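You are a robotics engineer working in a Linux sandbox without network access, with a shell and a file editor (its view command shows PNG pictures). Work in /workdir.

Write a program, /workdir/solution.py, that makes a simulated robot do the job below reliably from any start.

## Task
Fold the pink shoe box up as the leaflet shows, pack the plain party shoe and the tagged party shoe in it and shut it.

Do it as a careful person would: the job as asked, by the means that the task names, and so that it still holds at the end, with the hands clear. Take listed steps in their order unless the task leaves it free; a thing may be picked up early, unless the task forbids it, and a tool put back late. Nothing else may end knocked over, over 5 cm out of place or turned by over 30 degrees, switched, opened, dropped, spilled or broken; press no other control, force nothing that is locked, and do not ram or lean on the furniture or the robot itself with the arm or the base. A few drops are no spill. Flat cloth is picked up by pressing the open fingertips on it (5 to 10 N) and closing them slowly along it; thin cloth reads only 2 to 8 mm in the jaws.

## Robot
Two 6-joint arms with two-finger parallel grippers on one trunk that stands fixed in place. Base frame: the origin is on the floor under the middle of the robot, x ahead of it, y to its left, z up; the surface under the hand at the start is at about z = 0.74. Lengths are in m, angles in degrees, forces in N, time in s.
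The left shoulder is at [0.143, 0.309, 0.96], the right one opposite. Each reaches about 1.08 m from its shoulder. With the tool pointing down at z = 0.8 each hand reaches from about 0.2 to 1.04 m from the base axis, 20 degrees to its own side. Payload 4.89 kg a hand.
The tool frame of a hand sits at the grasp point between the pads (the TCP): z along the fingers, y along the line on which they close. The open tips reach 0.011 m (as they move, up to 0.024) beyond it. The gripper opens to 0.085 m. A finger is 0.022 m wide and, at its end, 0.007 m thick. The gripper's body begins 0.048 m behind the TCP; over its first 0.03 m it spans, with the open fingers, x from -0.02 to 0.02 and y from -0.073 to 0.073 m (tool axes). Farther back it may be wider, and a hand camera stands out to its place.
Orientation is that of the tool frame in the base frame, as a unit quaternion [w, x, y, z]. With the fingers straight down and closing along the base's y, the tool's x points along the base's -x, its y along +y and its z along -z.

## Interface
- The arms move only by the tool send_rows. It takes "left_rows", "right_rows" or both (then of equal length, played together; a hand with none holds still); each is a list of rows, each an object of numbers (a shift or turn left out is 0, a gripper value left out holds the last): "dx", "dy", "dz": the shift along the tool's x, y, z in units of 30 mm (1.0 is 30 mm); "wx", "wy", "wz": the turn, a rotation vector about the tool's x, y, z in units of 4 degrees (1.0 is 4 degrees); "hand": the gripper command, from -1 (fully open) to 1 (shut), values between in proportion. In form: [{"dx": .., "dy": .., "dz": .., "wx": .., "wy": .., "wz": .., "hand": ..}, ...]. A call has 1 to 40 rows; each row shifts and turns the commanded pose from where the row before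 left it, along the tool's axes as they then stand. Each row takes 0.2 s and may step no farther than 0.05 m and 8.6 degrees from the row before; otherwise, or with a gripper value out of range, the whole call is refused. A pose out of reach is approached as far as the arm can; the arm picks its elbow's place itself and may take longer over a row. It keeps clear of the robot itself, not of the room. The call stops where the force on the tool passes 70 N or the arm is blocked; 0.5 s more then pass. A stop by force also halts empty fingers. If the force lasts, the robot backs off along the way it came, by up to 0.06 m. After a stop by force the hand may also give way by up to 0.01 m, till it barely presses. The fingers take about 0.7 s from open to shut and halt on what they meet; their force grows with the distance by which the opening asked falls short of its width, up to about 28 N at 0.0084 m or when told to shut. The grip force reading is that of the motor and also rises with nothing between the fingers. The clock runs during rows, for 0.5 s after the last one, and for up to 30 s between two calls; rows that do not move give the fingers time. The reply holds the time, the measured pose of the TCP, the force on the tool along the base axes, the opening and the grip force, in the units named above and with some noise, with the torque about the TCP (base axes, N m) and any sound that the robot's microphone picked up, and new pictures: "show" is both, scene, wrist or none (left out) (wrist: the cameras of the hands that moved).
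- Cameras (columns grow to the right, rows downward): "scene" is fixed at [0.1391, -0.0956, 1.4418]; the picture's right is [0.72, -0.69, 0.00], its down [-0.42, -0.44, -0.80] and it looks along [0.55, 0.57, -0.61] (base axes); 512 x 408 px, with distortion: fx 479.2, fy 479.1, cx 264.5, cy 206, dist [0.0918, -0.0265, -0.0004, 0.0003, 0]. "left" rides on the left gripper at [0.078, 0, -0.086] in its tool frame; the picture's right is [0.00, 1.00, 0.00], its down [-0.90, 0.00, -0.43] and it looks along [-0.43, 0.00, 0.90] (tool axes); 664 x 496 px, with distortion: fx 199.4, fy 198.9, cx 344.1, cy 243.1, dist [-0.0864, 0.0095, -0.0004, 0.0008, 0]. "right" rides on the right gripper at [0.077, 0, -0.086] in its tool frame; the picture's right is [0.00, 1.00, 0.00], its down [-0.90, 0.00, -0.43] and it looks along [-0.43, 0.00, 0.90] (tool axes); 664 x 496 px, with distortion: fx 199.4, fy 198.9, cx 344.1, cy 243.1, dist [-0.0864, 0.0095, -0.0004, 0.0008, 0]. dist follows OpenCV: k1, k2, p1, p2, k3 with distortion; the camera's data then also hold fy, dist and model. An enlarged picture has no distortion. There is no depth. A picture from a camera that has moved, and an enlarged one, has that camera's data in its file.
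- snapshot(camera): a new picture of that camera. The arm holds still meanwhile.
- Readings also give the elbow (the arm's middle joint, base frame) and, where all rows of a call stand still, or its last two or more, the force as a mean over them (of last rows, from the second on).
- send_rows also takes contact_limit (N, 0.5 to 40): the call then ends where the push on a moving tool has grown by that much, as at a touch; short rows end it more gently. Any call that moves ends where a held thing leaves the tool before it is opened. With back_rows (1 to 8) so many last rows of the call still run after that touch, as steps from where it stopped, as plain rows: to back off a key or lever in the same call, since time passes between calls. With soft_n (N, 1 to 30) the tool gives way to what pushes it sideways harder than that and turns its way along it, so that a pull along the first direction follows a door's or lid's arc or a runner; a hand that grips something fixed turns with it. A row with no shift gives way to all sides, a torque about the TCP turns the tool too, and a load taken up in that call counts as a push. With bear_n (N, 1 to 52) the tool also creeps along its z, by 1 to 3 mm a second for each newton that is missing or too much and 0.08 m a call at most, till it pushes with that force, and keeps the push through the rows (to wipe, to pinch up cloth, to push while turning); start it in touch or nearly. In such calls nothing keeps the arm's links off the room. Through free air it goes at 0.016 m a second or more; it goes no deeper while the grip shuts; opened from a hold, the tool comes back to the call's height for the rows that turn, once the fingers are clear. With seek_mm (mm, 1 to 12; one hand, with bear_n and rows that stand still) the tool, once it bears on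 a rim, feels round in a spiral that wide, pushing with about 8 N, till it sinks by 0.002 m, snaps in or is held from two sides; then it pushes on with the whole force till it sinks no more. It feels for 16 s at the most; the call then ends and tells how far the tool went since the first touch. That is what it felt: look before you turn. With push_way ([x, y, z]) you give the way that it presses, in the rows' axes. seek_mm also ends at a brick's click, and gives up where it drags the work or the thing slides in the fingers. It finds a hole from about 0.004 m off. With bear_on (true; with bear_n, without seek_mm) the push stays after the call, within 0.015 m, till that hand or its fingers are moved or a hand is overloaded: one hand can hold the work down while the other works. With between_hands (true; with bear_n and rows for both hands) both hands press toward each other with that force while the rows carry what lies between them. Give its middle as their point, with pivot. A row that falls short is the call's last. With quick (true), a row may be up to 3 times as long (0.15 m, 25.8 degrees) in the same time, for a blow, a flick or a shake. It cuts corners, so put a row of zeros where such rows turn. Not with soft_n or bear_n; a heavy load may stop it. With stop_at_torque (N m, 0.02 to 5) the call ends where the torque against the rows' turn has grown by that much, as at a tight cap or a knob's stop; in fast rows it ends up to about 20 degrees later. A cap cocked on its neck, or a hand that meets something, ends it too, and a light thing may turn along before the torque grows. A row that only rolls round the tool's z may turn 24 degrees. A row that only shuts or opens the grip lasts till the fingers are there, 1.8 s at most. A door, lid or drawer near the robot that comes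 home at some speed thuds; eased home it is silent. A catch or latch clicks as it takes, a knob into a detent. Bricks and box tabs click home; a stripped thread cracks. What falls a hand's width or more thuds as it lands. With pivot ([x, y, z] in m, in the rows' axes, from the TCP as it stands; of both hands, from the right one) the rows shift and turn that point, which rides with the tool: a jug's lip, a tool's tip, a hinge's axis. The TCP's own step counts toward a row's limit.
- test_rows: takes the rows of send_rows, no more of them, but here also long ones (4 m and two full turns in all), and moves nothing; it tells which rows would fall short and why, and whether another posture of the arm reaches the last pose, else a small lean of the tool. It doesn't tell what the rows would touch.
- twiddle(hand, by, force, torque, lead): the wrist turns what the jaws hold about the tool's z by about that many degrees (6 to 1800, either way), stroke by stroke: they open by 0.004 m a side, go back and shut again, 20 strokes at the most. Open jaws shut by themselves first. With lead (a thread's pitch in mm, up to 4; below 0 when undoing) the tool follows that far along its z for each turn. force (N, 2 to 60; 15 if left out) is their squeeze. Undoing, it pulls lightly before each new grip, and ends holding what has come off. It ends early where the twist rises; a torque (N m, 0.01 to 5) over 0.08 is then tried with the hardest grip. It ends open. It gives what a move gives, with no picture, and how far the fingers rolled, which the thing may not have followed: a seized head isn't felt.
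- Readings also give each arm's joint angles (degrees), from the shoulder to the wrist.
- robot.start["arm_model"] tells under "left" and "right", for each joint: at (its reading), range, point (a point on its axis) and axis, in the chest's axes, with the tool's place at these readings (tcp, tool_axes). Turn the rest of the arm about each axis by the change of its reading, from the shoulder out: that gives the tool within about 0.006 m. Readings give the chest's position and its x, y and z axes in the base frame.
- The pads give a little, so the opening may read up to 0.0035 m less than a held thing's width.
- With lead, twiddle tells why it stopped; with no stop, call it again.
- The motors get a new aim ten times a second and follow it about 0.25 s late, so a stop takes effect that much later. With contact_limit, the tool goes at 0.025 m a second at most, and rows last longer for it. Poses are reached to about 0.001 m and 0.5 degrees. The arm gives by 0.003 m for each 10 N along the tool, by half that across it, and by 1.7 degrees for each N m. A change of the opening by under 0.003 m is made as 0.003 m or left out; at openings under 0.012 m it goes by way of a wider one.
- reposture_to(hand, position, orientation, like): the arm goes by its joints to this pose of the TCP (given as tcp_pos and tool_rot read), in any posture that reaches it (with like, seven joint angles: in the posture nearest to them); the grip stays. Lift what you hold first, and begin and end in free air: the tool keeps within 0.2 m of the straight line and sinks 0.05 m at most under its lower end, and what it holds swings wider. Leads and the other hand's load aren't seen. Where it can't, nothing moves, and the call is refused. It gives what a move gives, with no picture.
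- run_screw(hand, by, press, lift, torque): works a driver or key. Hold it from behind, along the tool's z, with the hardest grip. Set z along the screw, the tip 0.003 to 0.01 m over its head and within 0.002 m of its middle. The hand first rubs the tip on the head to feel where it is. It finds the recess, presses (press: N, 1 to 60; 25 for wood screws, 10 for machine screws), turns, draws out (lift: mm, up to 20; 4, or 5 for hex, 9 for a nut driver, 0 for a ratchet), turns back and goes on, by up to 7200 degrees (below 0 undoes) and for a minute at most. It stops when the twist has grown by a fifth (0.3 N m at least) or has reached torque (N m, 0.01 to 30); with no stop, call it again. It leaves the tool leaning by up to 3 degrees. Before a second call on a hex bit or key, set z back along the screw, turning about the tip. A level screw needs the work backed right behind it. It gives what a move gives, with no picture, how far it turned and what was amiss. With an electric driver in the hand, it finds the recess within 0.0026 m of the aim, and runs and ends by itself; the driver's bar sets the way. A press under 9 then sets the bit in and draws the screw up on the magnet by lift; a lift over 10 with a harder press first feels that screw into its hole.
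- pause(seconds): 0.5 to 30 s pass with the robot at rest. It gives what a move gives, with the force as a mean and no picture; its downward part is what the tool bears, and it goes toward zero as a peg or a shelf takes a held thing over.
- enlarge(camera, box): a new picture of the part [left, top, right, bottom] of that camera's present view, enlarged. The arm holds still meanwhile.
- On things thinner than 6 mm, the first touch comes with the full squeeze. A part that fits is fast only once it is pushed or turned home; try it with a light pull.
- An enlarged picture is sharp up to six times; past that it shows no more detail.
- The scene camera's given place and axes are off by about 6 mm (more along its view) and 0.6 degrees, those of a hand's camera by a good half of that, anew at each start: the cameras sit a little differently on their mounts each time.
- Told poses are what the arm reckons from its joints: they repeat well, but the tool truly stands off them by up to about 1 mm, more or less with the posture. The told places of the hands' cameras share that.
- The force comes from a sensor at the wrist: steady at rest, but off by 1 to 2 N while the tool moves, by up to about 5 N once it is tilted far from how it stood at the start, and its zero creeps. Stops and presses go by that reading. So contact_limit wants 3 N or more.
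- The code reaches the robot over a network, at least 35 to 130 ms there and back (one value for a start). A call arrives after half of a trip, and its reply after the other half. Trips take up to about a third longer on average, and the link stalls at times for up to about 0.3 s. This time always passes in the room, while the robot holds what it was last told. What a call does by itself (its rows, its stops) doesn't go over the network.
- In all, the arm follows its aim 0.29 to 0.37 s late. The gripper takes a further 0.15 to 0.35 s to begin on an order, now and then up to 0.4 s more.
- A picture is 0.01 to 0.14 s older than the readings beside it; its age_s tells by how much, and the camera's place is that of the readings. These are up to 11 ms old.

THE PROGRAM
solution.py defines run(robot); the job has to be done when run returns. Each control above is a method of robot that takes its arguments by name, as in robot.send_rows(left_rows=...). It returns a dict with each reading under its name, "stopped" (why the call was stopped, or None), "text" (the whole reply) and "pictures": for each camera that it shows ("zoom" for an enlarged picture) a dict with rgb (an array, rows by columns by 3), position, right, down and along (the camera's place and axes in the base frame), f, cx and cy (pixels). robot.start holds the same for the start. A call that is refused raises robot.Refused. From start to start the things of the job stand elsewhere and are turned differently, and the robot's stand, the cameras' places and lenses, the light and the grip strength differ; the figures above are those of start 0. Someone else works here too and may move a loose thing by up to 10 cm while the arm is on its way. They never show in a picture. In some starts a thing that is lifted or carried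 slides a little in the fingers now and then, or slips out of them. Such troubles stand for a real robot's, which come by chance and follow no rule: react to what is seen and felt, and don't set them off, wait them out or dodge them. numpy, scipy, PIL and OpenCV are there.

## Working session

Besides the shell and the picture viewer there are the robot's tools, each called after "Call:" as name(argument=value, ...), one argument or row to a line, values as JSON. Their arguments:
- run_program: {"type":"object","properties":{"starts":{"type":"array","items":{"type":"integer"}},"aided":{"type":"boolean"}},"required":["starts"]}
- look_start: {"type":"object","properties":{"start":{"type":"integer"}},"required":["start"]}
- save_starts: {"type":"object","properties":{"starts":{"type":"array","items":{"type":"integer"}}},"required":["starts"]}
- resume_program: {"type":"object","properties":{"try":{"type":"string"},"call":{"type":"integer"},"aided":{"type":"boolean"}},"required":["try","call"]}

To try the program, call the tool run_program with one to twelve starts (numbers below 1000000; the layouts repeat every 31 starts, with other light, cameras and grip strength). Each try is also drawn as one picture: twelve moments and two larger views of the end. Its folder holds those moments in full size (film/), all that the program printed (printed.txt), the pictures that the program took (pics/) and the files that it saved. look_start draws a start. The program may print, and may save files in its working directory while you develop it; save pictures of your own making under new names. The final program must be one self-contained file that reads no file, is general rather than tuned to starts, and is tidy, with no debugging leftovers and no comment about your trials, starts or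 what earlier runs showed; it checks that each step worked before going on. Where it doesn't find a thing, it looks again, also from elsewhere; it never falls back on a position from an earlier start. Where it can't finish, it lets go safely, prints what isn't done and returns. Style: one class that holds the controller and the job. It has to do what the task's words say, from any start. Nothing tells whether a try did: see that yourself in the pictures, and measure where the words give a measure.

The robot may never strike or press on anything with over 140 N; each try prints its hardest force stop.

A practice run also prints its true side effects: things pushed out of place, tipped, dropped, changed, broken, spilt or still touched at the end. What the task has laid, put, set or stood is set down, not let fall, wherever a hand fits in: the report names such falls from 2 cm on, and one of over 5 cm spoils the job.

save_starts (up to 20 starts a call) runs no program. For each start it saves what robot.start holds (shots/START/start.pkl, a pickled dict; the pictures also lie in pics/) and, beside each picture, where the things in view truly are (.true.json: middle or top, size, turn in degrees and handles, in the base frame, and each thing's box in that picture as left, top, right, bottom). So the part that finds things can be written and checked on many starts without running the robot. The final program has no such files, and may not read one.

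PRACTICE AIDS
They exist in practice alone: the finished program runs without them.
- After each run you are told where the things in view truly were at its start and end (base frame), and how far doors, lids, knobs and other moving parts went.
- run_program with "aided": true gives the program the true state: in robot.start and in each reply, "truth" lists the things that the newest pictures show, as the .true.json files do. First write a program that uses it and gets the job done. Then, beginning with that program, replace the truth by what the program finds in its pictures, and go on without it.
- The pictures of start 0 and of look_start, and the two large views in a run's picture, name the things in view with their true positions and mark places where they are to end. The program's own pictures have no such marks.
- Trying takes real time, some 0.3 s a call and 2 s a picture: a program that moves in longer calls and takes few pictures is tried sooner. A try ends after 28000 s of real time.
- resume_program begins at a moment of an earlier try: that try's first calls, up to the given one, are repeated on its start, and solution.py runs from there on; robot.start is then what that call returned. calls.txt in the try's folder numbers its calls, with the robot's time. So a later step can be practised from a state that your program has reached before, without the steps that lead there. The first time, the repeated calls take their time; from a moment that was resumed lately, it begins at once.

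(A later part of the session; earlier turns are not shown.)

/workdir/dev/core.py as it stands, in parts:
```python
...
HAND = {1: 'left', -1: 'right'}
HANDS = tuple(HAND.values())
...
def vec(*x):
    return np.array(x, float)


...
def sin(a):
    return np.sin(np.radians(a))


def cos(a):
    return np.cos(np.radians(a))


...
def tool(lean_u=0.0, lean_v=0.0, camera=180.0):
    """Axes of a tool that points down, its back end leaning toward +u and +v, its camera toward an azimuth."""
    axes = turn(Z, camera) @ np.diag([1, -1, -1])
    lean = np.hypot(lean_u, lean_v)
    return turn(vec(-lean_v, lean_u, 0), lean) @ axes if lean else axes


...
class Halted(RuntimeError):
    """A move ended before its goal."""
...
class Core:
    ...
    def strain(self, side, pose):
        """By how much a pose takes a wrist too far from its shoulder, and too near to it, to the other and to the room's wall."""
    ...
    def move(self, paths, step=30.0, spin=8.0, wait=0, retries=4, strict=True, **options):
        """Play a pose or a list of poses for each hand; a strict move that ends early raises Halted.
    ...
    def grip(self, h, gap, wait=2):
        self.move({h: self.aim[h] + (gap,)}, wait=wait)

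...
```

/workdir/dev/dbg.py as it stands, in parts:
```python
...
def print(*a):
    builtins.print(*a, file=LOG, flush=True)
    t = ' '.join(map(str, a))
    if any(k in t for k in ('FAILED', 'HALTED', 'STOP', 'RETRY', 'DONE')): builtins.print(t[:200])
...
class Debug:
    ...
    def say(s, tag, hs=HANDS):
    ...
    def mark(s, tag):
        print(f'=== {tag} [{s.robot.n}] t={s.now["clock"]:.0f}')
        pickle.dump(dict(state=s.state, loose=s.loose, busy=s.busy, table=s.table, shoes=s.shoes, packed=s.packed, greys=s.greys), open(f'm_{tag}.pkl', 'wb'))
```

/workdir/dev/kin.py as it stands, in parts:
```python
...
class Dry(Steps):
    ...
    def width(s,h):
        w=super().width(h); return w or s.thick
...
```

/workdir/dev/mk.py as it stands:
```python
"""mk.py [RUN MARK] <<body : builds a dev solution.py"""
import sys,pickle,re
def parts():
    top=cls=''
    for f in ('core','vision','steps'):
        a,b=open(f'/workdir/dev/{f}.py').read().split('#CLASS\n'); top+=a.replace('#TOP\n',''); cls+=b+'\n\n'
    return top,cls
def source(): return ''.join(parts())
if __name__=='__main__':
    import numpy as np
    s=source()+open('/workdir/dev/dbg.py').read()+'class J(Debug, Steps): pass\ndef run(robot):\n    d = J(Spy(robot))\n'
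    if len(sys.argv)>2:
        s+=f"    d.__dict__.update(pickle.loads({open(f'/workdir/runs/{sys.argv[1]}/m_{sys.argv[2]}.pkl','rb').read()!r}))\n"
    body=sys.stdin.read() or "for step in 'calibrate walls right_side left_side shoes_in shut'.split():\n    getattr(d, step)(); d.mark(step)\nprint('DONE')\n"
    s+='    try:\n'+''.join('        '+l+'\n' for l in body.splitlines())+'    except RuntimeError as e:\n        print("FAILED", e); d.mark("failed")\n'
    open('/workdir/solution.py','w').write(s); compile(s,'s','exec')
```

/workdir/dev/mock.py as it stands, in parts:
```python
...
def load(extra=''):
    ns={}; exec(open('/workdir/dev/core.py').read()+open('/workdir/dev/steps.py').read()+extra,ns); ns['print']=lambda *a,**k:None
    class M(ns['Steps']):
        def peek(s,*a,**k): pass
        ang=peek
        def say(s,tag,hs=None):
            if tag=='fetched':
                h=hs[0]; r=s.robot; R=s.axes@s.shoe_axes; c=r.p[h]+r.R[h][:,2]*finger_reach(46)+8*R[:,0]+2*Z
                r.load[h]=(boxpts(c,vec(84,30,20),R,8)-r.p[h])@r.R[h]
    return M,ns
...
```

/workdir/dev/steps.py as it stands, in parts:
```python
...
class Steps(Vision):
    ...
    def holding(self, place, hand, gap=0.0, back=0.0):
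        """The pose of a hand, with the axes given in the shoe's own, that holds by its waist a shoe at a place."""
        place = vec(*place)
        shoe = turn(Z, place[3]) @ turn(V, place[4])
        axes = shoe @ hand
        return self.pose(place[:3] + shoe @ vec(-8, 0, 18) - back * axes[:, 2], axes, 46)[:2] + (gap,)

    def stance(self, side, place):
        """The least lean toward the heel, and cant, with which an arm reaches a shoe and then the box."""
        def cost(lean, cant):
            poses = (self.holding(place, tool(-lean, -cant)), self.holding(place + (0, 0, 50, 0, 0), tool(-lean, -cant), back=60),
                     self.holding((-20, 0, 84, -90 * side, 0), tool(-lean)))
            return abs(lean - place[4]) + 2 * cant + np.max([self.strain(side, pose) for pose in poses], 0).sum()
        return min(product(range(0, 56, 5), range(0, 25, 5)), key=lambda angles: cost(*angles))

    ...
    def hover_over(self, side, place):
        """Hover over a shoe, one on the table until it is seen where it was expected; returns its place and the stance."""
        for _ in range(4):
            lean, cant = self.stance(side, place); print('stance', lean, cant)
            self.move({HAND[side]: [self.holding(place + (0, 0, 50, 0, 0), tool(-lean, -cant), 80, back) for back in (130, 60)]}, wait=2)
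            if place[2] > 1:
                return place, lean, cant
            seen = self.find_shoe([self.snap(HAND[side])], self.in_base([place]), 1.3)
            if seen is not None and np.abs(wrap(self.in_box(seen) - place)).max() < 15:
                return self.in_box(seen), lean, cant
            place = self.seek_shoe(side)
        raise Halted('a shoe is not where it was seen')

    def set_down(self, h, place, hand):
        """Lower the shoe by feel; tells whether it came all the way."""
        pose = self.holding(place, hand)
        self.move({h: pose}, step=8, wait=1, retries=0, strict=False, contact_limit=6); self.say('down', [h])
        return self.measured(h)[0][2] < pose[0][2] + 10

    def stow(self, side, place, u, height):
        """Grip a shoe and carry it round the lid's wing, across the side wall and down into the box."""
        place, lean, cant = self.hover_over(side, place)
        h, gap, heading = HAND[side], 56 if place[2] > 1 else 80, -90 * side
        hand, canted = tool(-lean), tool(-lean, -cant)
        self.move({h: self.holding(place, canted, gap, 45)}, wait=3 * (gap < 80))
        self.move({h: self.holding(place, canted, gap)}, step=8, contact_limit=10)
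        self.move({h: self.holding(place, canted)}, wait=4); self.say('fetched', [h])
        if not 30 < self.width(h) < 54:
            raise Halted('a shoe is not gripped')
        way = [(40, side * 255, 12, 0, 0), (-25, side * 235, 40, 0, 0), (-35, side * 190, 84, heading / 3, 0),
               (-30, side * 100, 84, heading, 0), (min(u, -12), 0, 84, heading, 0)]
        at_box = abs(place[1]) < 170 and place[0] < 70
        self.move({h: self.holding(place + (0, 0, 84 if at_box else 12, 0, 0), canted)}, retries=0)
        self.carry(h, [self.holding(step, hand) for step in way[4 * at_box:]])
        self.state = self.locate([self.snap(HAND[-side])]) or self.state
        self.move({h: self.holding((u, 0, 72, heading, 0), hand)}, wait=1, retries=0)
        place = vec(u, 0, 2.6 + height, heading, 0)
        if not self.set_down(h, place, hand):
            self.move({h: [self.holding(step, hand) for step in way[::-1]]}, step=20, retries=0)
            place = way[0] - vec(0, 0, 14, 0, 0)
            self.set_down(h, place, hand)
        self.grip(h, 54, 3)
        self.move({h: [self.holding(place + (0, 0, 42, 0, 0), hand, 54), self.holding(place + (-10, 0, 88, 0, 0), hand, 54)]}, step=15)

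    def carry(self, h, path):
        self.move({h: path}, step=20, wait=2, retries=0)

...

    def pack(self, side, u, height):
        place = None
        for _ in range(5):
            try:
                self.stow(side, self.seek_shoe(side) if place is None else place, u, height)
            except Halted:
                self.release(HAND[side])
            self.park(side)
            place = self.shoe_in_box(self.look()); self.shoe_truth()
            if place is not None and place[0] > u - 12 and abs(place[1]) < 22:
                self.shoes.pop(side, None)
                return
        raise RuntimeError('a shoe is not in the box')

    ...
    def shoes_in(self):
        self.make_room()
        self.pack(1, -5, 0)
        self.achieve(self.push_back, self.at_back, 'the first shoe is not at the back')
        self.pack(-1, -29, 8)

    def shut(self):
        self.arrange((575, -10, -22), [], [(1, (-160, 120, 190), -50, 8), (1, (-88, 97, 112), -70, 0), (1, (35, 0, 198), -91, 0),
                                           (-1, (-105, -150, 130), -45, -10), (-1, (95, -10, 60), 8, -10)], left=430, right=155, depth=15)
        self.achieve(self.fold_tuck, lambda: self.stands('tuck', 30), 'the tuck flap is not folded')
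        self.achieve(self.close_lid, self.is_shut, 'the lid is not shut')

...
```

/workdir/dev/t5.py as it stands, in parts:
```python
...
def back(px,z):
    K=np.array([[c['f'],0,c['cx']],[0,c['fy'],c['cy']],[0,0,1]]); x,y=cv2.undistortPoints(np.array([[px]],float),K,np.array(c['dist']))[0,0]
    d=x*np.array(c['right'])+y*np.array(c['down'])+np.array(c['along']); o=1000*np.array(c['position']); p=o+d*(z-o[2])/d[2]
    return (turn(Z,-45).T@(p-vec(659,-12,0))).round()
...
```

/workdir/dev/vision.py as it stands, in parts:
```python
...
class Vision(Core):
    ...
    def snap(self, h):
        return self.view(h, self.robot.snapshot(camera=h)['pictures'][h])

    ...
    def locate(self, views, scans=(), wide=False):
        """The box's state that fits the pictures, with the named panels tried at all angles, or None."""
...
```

```bash
cd /workdir/dev; sed -i 's/product(range(0, 56, 5), range(0, 25, 5))/product(range(0, 50, 5), range(0, 25, 5))/' steps.py; python3 - <<'EOF'
s=open('steps.py').read()
s=s.replace("""            self.move({HAND[side]: [self.holding(place + (0, 0, 50, 0, 0), tool(-lean, -cant), 80, back) for back in (130, 60)]}, wait=2)
""","""            way = [self.holding(place + (0, 0, 50, 0, 0), tool(-lean, -cant), 80, back) for back in (130, 60)]
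            self.move({HAND[side]: way}, wait=2, strict=False)
""")
old=s[s.index('    def stow('):s.index('    def carry(')]
new='''    def put_in(self, h, way, place, hand):
        """Carry a shoe along a way and lower it into the box; where it does not go in, bring it back."""
        self.carry(h, [self.holding(step, hand) for step in way])
        self.state = self.locate([self.snap(other) for other in HANDS if other != h]) or self.state
        self.move({h: self.holding((*place[:2], 72, *place[3:]), hand)}, wait=1, retries=0)
        return self.set_down(h, place, hand)

    def stow(self, side, place, u, height):
        """Grip a shoe and carry it round the lid's wing, across the side wall and down into the box.

        A shoe that is almost out of reach, and is taken by its heel, or that does not go in, is set down beside the box.
        """
        place, lean, cant = self.hover_over(side, place)
        h, gap, heading = HAND[side], 56 if place[2] > 1 else 80, -90 * side
        hand, canted = tool(-lean), tool(-lean, -cant)
        remote = self.strain(side, self.holding(place, canted))[0] > 20
        place = place - 42 * remote * vec(cos(place[3]), sin(place[3]), 0, 0, 0)
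        self.move({h: self.holding(place, canted, gap, 45)}, wait=3 * (gap < 80))
        self.move({h: self.holding(place, canted, gap)}, step=8, contact_limit=10)
        self.move({h: self.holding(place, canted)}, wait=4); self.say('fetched', [h])
        if not 30 < self.width(h) < 54:
            raise Halted('a shoe is not gripped')
        way = [(40, side * 255, 12, 0, 0), (-25, side * 235, 40, 0, 0), (-35, side * 190, 84, heading / 3, 0),
               (-30, side * 100, 84, heading, 0), (min(u, -12), 0, 84, heading, 0)]
        at_box = abs(place[1]) < 170 and place[0] < 70
        self.move({h: self.holding(place + (0, 0, 84 if at_box else 12, 0, 0), canted)}, retries=0)
        place = vec(u, 0, 2.6 + height, heading, 0)
        if remote or not self.put_in(h, way[4 * at_box:], place, hand):
            self.move({h: [self.holding(step, hand) for step in (way[:1] if remote else way[::-1])]}, step=20, retries=0)
            place = way[0] - vec(0, 0, 14, 0, 0)
            self.set_down(h, place, hand)
        self.grip(h, 54, 3)
        self.move({h: [self.holding(place + (0, 0, 42, 0, 0), hand, 54), self.holding(place + (-10, 0, 88, 0, 0), hand, 54)]}, step=15)

'''
s=s.replace(old,new).replace('''lower it into the box; where it does not go in, bring it back."""''','''lower it into the box; tells whether it went in."""''')
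s=s.replace("""    def pack(self, side, u, height):
        place = None
        for _ in range(5):""","""    def pack(self, side, u, height):
        place = None
        for _ in range(6):""")
open('steps.py','w').write(s)
EOF
cd ..; python3 dev/mk.py 079_start63 left_side <<'EOF'
d.shoes_in(); d.mark('shoes_in'); d.shut(); print('DONE')
EOF
```

```text
(no output)
```

Call:
resume_program(
  try="079_start63",
  call=198,
  aided=true,
)

```text
start 63: the program ran to its end; ended at 743 s after 128 calls; force stops 0; side effects: none; picture: runs/080_start63/film.png
truly, at the start (base frame, m): pink shoe box middle [0.676, -0.088, 0.741], turned -108.0 degrees; plain party shoe middle [1.01, -0.06, 0.76], turned -57.0 degrees; pink shoe box inside top [0.68, -0.089, 0.743], turned -108.0 degrees; tagged party shoe middle [0.654, -0.376, 0.76], turned -24.0 degrees; pink shoe box right inner wall middle [0.61, -0.286, 0.741], turned to 0.0 degrees (shut 90.0, open 0.0); pink shoe box right wall top middle [0.621, -0.254, 0.741], turned to 0.0 degrees (shut 90.0, open 0.0); pink shoe box right outer wall middle [0.632, -0.221, 0.741], turned to 0.0 degrees (shut 90.0, open 0.0); pink shoe box right back ear middle [0.727, -0.248, 0.741], turned to 0.0 degrees (shut 90.0, open 0.0); pink shoe box left front ear middle [0.625, 0.073, 0.741], turned to -0.0 degrees (shut 90.0, open 0.0); pink shoe box right front ear middle [0.539, -0.185, 0.741], turned to -0.0 degrees (shut 90.0, open 0.0); steel shank middle [0.557, -0.595, 0.779], turned 135.0 degrees; pink shoe box front wall middle [0.581, -0.056, 0.741], turned to 0.0 degrees (shut 90.0, open 0.0); pink shoe box left wall top middle [0.732, 0.078, 0.741], turned to 0.0 degrees (shut 90.0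, open 0.0); pink shoe box left outer wall middle [0.72, 0.045, 0.741], turned to 0.0 degrees (shut 90.0, open 0.0); pink shoe box left inner wall middle [0.742, 0.111, 0.741], turned to 0.0 degrees (shut 90.0, open 0.0); pink shoe box right lid wing middle [0.829, -0.266, 0.741], turned to 0.0 degrees (shut 90.0, open 0.0)
truly, at the end (base frame, m): pink shoe box right wall top middle [0.604, -0.179, 0.805], turned to 85.7 degrees (shut 90.0, open 0.0); pink shoe box left wall top middle [0.686, 0.015, 0.805], turned to 87.6 degrees (shut 90.0, open 0.0); pink shoe box right lid wing middle [0.606, -0.172, 0.779], turned to 88.6 degrees (shut 90.0, open 0.0); pink shoe box left lid wing middle [0.682, 0.009, 0.779], turned to 87.9 degrees (shut 90.0, open 0.0); pink shoe box right outer wall middle [0.603, -0.182, 0.773], turned to 89.6 degrees (shut 90.0, open 0.0); pink shoe box right inner wall middle [0.606, -0.176, 0.774], turned to 94.0 degrees (shut 90.0, open 0.0); pink shoe box left outer wall middle [0.687, 0.018, 0.773], turned to 89.6 degrees (shut 90.0, open 0.0); pink shoe box left inner wall middle [0.685, 0.012, 0.774], turned to 92.8 degrees (shut 90.0, open 0.0); pink shoe box lid middle [0.645, -0.082, 0.803], turned to 90.2 degrees (shut 90.0, open 0.0); pink shoe box tuck flap middle [0.584, -0.056, 0.773], turned to 89.4 degrees (shut 90.0, open 0.0); pink shoe box front wall middle [0.581, -0.055, 0.773], turned to 89.2 degrees (shut 90.0, open 0.0); pink shoe box back wall middle [0.708, -0.109, 0.773], turned to 91.2 degrees (shut 90.0, open 0.0); steel shank middle [0.557, -0.595, 0.779], turned 135.0 degrees
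truly, parts that move: pink shoe box right inner wall turns from 90 (shut) to 0 (open) degrees: 0 at the start, 0 to 124 on the way, 94 at the end; pink shoe box right wall top turns from 90 (shut) to 0 (open) degrees: 0 at the start, 0 to 89.9 on the way, 85.7 at the end; pink shoe box right outer wall turns from 90 (shut) to 0 (open) degrees: 0 at the start, -0.1 to 90.5 on the way, 89.6 at the end; pink shoe box right back ear turns from 90 (shut) to 0 (open) degrees: 0 at the start, -57.7 to 154.7 on the way, 89.6 at the end; pink shoe box left front ear turns from 90 (shut) to 0 (open) degrees: -0 at the start, -49.6 to 160.2 on the way, 89.6 at the end; pink shoe box right front ear turns from 90 (shut) to 0 (open) degrees: -0 at the start, -49.6 to 156.7 on the way, 89.6 at the end; pink shoe box front wall turns from 90 (shut) to 0 (open) degrees: 0 at the start, 0 to 152.3 on the way, 89.2 at the end; pink shoe box left wall top turns from 90 (shut) to 0 (open) degrees: 0 at the start, -0.8 to 92.3 on the way, 87.6 at the end
DONE
```

```bash
cd /workdir; cut -c1-150 $(ls -d runs/* | tail -1)/log.txt | grep -v -E " look .*[0-9]$|arrange|shoe 0"
```

```text
[15] shoe 1.92 [280.1 263.2 0. -15.6 0. ] ERRplain[0.7 1. 0. ] -2 t0
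stance 45 0
[17] shoe 1.56 [280.7 262.5 0. -17.2 0. ] ERRplain[1.6 0.4 0. ] -3 t0
[20] fetched |l [233 277 17] F[ 0 0 -2] w40.3
[23] down |l [ 32 255 17] F[ 2 -0 0] w40.3
   S  plain[ 82. 256.  20.] h2 t0 z[0.74, 0.78] tagge[ 271. -138.   20.] h18 t0 z[0.74, 0.78]
[30] shoe 2.07 [ 82.9 259. 0. -0.4 0. ] ERRplain[1.1 2.7 0. ] -2 t0
stance 0 0
[32] shoe 2.11 [ 84.3 257.6 0. -0.4 0. ] ERRplain[2.3 1.1 0. ] -2 t0
[35] fetched |l [ 75 258 18] F[ 1 0 -0] w45.7
[40] down |l [-6 8 21] F[ 0 -0 -0] w45.7
[45] shoe 1.52 [ -5.4 0.2 2.6 -89. 0. ] ERRplain[ 0.4 3.3 -0.4] -1 t0
   S  plain[-9.  0. 23.] h-88 t0 z[0.743, 0.783] tagge[ 271. -138.   20.] h18 t0 z[0.74, 0.78]
[50] spread |l [-19 -0 19] F[-3 1 6] w63.4
[55] shoe 1.55 [ 35. 5.6 2.6 -85.2 0. ] ERRplain[-0.3 1.2 -0.4] -4 t0
[57] shoe 1.71 [ 267.1 -127.6 0. 19.7 0. ] ERRtagge[-0.7 -0.4 0. ] 0 t0
stance 0 0
[59] shoe 1.98 [ 267.9 -126.9 0. 21.3 0. ] ERRtagge[0.2 0. 0. ] 2 t0
[62] fetched |r [ 260 -130 17] F[-0 -0 0] w45.4
[67] down |r [-29 -7 28] F[-0 -0 -1] w45.4
[72] shoe 1.39 [-29.6 1.6 2.6 83.6 0. ] ERRtagge[-3. -2.1 -0.4] -5 t0
   S  plain[33.  5. 23.] h-81 t0 z[0.743, 0.783] tagge[-32.   5.  23.] h89 t0 z[0.743, 0.783]
=== shoes_in [72] t=615
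[92] tuck |l [ 45 -0 198] F[ 1 -1 -5] w2.9
[98] look 725/782 min0.91 d[28.8 -0. ] ERR[0.2 0.1] 0.0 T=43(42)
[104] wings |l [ 34 94 136] F[ 1 1 -2] w2.9 |r [ 33 -94 136] F[-1 -3 -0] w2.9
[105] lid |l [-6 97 88] F[-0 0 -1] w3.2 |r [ -7 -97 87] F[0 1 3] w3.2
[111] touch |l [-28 20 177] F[ 0 -1 -2] w50.4 |r [ -7 -99 87] F[-1 0 3] w2.9
[115] stop |l [-28 20 176] F[-1 -1 -1] w50.4 |r [81 -9 38] F[ 2 -0 1] w0.0
[116] tuck |l [-38 20 139] F[-5 0 3] w51.1 |r [ 81 -10 38] F[ 3 -1 0] w0.0
[117] tuck |l [-35 20 115] F[-6 -0 2] w30.2 |r [ 82 -10 38] F[ 5 -1 0] w0.0
[118] tuck |l [-40 20 96] F[-5 -1 3] w35.6 |r [ 82 -10 38] F[ 5 -1 0] w0.0
[119] open |l [-52 20 86] F[ 1 -2 1] w54.0 err[ 3 -0 2] |r [81 -9 37] F[-0 -0 0] w0.0
[122] shut |l [-59 20 49] F[ 1 -1 2] w54.0
excess [np.int64(0), np.int64(0)]
DONE
```

```bash
cd /workdir; ls dev; wc -l dev/*.py; cat dev/final.py
```

```text
chk.py
core.py
core_v11.py
core_v12.py
data.py
dbg.py
drop.sh
e10.py
e11.py
ev.py
final.py
final_solution.py
geo.py
kin.py
layouts.py
mk.py
mk.sh
mock.py
model.py
moved.py
old_steps.py
rect.py
sheet.py
show.py
st.py
steps.py
steps_v10.py
steps_v11.py
steps_v12.py
steps_v6.py
t1.py
t10.py
t11.py
t12.py
t13.py
t14.py
t15.py
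t16.py
t17.py
t18.py
t19.py
t2.py
t20.py
t21.py
t22.py
t23.py
t24.py
t3.py
t4.py
t5.py
t6.py
t7.py
t8.py
t9.py
tops.py
tops2.py
v1.py
v2.py
v3.py
vision.py
vision_v10.py
vision_v11.py
vision_v12.py
    25 dev/chk.py
   239 dev/core.py
   219 dev/core_v11.py
   239 dev/core_v12.py
    45 dev/data.py
    97 dev/dbg.py
    27 dev/e10.py
    11 dev/e11.py
    11 dev/ev.py
    17 dev/final.py
  1142 dev/final_solution.py
    22 dev/geo.py
    93 dev/kin.py
    14 dev/layouts.py
    16 dev/mk.py
    72 dev/mock.py
   115 dev/model.py
    14 dev/moved.py
   324 dev/old_steps.py
    19 dev/rect.py
    13 dev/sheet.py
     9 dev/show.py
     4 dev/st.py
   615 dev/steps.py
   525 dev/steps_v10.py
   582 dev/steps_v11.py
   609 dev/steps_v12.py
   324 dev/steps_v6.py
    22 dev/t1.py
     8 dev/t10.py
     9 dev/t11.py
     5 dev/t12.py
    15 dev/t13.py
    18 dev/t14.py
    21 dev/t15.py
    22 dev/t16.py
    14 dev/t17.py
    38 dev/t18.py
    14 dev/t19.py
    12 dev/t2.py
     8 dev/t20.py
     6 dev/t21.py
    10 dev/t22.py
    14 dev/t23.py
    15 dev/t24.py
    17 dev/t3.py
    17 dev/t4.py
     9 dev/t5.py
    22 dev/t6.py
    24 dev/t7.py
    27 dev/t8.py
    18 dev/t9.py
    18 dev/tops.py
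    21 dev/tops2.py
    23 dev/v1.py
    17 dev/v2.py
    21 dev/v3.py
   352 dev/vision.py
   328 dev/vision_v10.py
   347 dev/vision_v11.py
   352 dev/vision_v12.py
  7306 total
"final.py : builds the tidy solution.py"
import re,ast
from mk import parts
top,cls=parts()
cls=re.sub(r"class (Vision|Steps)\(\w+\):\n","",cls).replace('class Core:\n','class BoxPacker:\n    """The controller and the job."""\n\n')
out=[]
for l in cls.split('\n'):
    l=re.sub(r"; (self\.(say|ang|heights|shoe_truth)|print)\(.*$","",l)
    if re.match(r"\s*(self\.(note|note_shoe|say|ang|heights)\(|print\((f'lifted|'arrange))",l): continue
    out.append(l)
cls='\n'.join(out)
cls=re.sub(r"    def carry\(.*?\n\n","",cls,flags=re.S)
cls=re.sub(r"self\.carry\(h, (.*)\)\n",r"self.move({h: \1}, step=20, wait=2, retries=0)\n",cls)
cls=re.sub(r"\n{3,}","\n\n",cls).rstrip()+"\n\n\ndef run(robot):\n    BoxPacker(robot).work()\n"
s=re.sub(r"\n{4,}","\n\n\n",top)+cls
ast.parse(s); open('/workdir/solution.py','w').write(s); open('/workdir/dev/final_solution.py','w').write(s)
print(len(s.split('\n')),'lines; longest',max(map(len,s.split('\n')))); print([l.strip()[:60] for l in s.split('\n') if 'print' in l or '; self' in l])
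```

```bash
cd /workdir/dev; cat core.py
```

```text
"""Folds the shoe box from its flat blank, packs both shoes and shuts it.

Lengths are in mm, angles in degrees. The box frame has u from the front wall toward the lid, v to the left and z up
from the table; a side is 1 for left and -1 for right.
"""
import re
from contextlib import suppress
from itertools import product

import cv2
import numpy as np
from scipy.spatial.transform import Rotation

HAND = {1: 'left', -1: 'right'}
HANDS = tuple(HAND.values())
U, V, Z = np.eye(3)
TABLE = 740.0
PLACE = ('x', 'y', 'angle')
LID_HINGE = np.array([70.5, 0, 64.3])
FLAPS, EARS_OUT = (-70, 70, -241, 241), (-132, 135, -185, 185)


def vec(*x):
    return np.array(x, float)


def unit(v):
    return np.asarray(v, float) / np.linalg.norm(v)


def sin(a):
    return np.sin(np.radians(a))


def cos(a):
    return np.cos(np.radians(a))


def wrap(a):
    return (a + 180) % 360 - 180


def turn(axis, degrees):
    return cv2.Rodrigues(unit(axis) * np.radians(degrees))[0]


def tool(lean_u=0.0, lean_v=0.0, camera=180.0):
    """Axes of a tool that points down, its back end leaning toward +u and +v, its camera toward an azimuth."""
    axes = turn(Z, camera) @ np.diag([1, -1, -1])
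    lean = np.hypot(lean_u, lean_v)
    return turn(vec(-lean_v, lean_u, 0), lean) @ axes if lean else axes


def swing(first, last, count):
    """Orientations from one to another on which the camera never faces ahead, where the wrist has its stop."""
    ends = []
    for axes in (first, last):
        across = np.cross(-Z, axes[:, 2])
        lean = across * np.arctan2(np.linalg.norm(across), -axes[2, 2]) / max(np.linalg.norm(across), 1e-9)
        x = Rotation.from_rotvec(-lean).apply(axes[:, 0])
        ends.append([*lean, np.arctan2(x[1], x[0]) % (2 * np.pi)])
    way = np.linspace(*ends, count + 1)
    return Rotation.from_rotvec(way[:, :3]) * Rotation.from_rotvec(way[:, 3:] * Z) * Rotation.from_rotvec(np.pi * U)


def finger_reach(gap):
    """How far the fingertips reach beyond the TCP at an opening."""
    return np.sqrt(57.5 ** 2 - (gap / 2 - 5.7) ** 2) - 33.3


class Halted(RuntimeError):
    """A move ended before its goal."""


#CLASS
class Core:
    def __init__(self, robot):
        self.robot = robot
        self.now = robot.start
        self.aim, self.clicks = {}, 0
        self.gap = {h: min(85.0, self.width(h)) for h in HANDS}
        for h in HANDS:
            self.resync(h)
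        self.state = dict.fromkeys(PLACE + tuple(PANELS), 0.0)
        self.loose, self.busy = set(), set()
        self.shoulders = {side: 1000 * np.add(self.now['arm_model'][h]['point'][0], self.now['chest position'])
                          for side, h in HAND.items()}
        self.table, self.shoes, self.packed = dict(left=np.inf, origin=self.origin, axes=self.axes), {}, None
        self.greys = {h: [] for h in HANDS}

    # Moving the hands

    @property
    def origin(self):
        return vec(self.state['x'], self.state['y'], TABLE)

    @property
    def axes(self):
        return turn(Z, self.state['angle'])

    def measured(self, h):
        w, x, y, z = self.now[h + '_tool_rot']
        return 1000 * np.array(self.now[h + '_tcp_pos']), Rotation.from_quat([x, y, z, w]).as_matrix()

    def resync(self, h):
        self.aim[h] = self.measured(h)

    def width(self, h):
        return 1000 * self.now[h + '_gripper_width']

    def tip(self, h):
        p, axes = self.measured(h)
        return self.axes.T @ (p + axes[:, 2] * finger_reach(self.width(h)) - self.origin)

    def force(self, h):
        return self.axes.T @ np.array(self.now[h + '_force'])

    def pose(self, tip, axes, gap=0.0):
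        """The TCP pose that puts the point between the fingertips at a place in the box frame."""
        axes = self.axes @ axes
        return self.origin + self.axes @ np.asarray(tip, float) - axes[:, 2] * finger_reach(gap), axes, gap

    def strain(self, side, pose):
        """By how much a pose takes a wrist too far from its shoulder, and too near to it, to the other and to the room's wall."""
        p, axes, _ = pose
        centre, across = (p - 242 * axes[:, 2] - self.shoulders[s] for s in (side, -side))
        radius = max(np.hypot(*centre[:2]), 134)
        aside = turn(Z, np.degrees(np.arctan2(centre[1], centre[0]) + side * np.arcsin(134 / radius))) @ V
        wrist = centre + 100 * unit(np.cross(aside, axes[:, 2])) + 134 * side * aside
        room = self.table['left'] - (self.shoulders[side] + wrist - self.table['origin']) @ self.table['axes'][:, 1]
        return np.maximum((np.linalg.norm(wrist) - 785, 310 - radius, 325 - np.hypot(*across[:2]), 76 - room), 0)

    def viewpoint(self, side, tip, axes):
        """A pose to take a picture from, shifted as far as the arm's reach demands."""
        p, axes, gap = pose = self.pose(tip, axes)
        far, near, *_ = self.strain(side, pose)
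        return p + (near - far) * unit((p - self.shoulders[side]) * (1, 1, 0)), axes, gap

    def rows(self, paths, step, spin):
        """The rows for each hand, and for each row the number of the pose that it heads for."""
        at = {h: self.aim[h] + (self.gap[h],) for h in paths}
        rows, heads = {h: [] for h in paths}, []
        for i, goal in enumerate(dict(zip(paths, poses)) for poses in zip(*paths.values())):
            count = max(1, *(int(np.ceil(np.linalg.norm(goal[h][0] - at[h][0]) / step - 1e-6)) for h in paths))
            while True:
                turns = {h: swing(at[h][1], goal[h][1], count) for h in paths}
                largest = max(np.degrees((r[:-1].inv() * r[1:]).magnitude().max()) for r in turns.values())
                if largest <= spin:
                    break
                count = int(np.ceil(count * largest / spin))
            for h, r in turns.items():
                shifts = r[:-1].inv().apply((goal[h][0] - at[h][0]) / count / 30)
                twists = (r[:-1].inv() * r[1:]).as_rotvec(degrees=True) / 4
                hands = np.clip(1 - 2 * np.linspace(at[h][2], goal[h][2], count + 1)[1:] / 85, -1, 1)
                rows[h] += [dict(zip(('dx', 'dy', 'dz', 'wx', 'wy', 'wz', 'hand'), values))
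                            for values in np.column_stack([shifts, twists, hands]).tolist()]
            at = goal
            heads += [i] * count
        return rows, heads

    def move(self, paths, step=30.0, spin=8.0, wait=0, retries=4, strict=True, **options):
        """Play a pose or a list of poses for each hand; a strict move that ends early raises Halted.

        Card that slides between the fingers makes the robot stop as if a load had slipped out, and the move goes on.
        """
        paths = {h: p if isinstance(p, list) else [p] for h, p in paths.items()}
        count = max(map(len, paths.values()))
        paths = {h: p + p[-1:] * (count - len(p)) for h, p in paths.items()}
        rows, heads = self.rows(paths, step, spin)
        for h, p in paths.items():
            rows[h] += [{}] * wait
            self.aim[h], self.gap[h] = p[-1][:2], p[-1][2]
        for i in range(0, len(heads) + wait, 40):
            self.now = self.robot.send_rows(**{h + '_rows': r[i:i + 40] for h, r in rows.items()}, **options)
            self.clicks += self.now['text'].count('click')
            stop = self.now['stopped'] or ''
            if stop or 'short by' in self.now['text']:
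                row = re.search(r'row (\d+)', stop)
                head = heads[min(i + int(row.group(1)) - 1, len(heads) - 1)] if row else 0
                for h, p in paths.items():
                    self.resync(h)
                    self.gap[h] = p[head][2]
                if retries and 'left the tool' in stop:
                    return self.move({h: p[head:] for h, p in paths.items()}, step, spin, wait, retries - 1, strict, **options)
                if strict:
                    raise Halted(stop or 'a pose is out of reach')
                return

    def grip(self, h, gap, wait=2):
        self.move({h: self.aim[h] + (gap,)}, wait=wait)

    def shift(self, h, by, **options):
        """Shift a hand that may be pressing on something, and take its aim anew in free air."""
        self.move({h: (self.aim[h][0] + self.axes @ by, self.aim[h][1], self.gap[h])}, strict=False, **options)
        self.resync(h)
        self.busy.discard(h)

    def dwell(self, seconds):
        self.now = self.robot.pause(seconds=seconds)

    def bear(self, h, newtons, seconds, stay=False):
        """Push straight down with a force."""
        for _ in range(4):
            self.now = self.robot.send_rows(**{h + '_rows': [{}] * round(5 * seconds)}, bear_n=newtons, bear_on=stay,
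                                            push_way=(self.aim[h][1].T @ -Z).tolist())
            self.clicks += self.now['text'].count('click')
            self.resync(h)
            if 'left the tool' not in (self.now['stopped'] or ''):
                break

    def press(self, h, tip, axes, newtons):
        """Set the fingertips on a flat part of the card and leave them pressing there."""
        self.move({h: self.pose(tip + 30 * Z, axes)}, step=25, wait=1)
        self.resync(h)
        self.move({h: self.pose(tip + 8 * Z, axes)}, step=25)
        self.bear(h, newtons, 1.6, stay=True)
        self.busy.add(h)

    def lookout(self, side):
        """The pose from which a hand's camera overlooks the box."""
        return self.viewpoint(side, (-10 - 25 * side, 170 * side, 275), tool(-18 - 4 * side))

    def park(self, *sides):
        self.move({HAND[s]: self.lookout(s) for s in sides}, wait=2, strict=False)
        for s in sides:
            self.resync(HAND[s])
            self.busy.discard(HAND[s])

    def retreat(self):
        """Let go of the card and draw both hands back along their fingers."""
        for side, h in HAND.items():
            self.resync(h)
            if self.tip(h)[2] < 240:
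                p, axes = self.aim[h]
                gap = self.width(h) + 14 * (self.width(h) > 1)
                self.move({h: (p - 3 * axes[:, 2], axes, min(gap, 85))}, wait=3, strict=False)
                self.shift(h, -110 * axes[:, 2] @ self.axes)
                self.shift(h, max(0, 275 - self.tip(h)[2]) * Z)
        self.park(1, -1)
```

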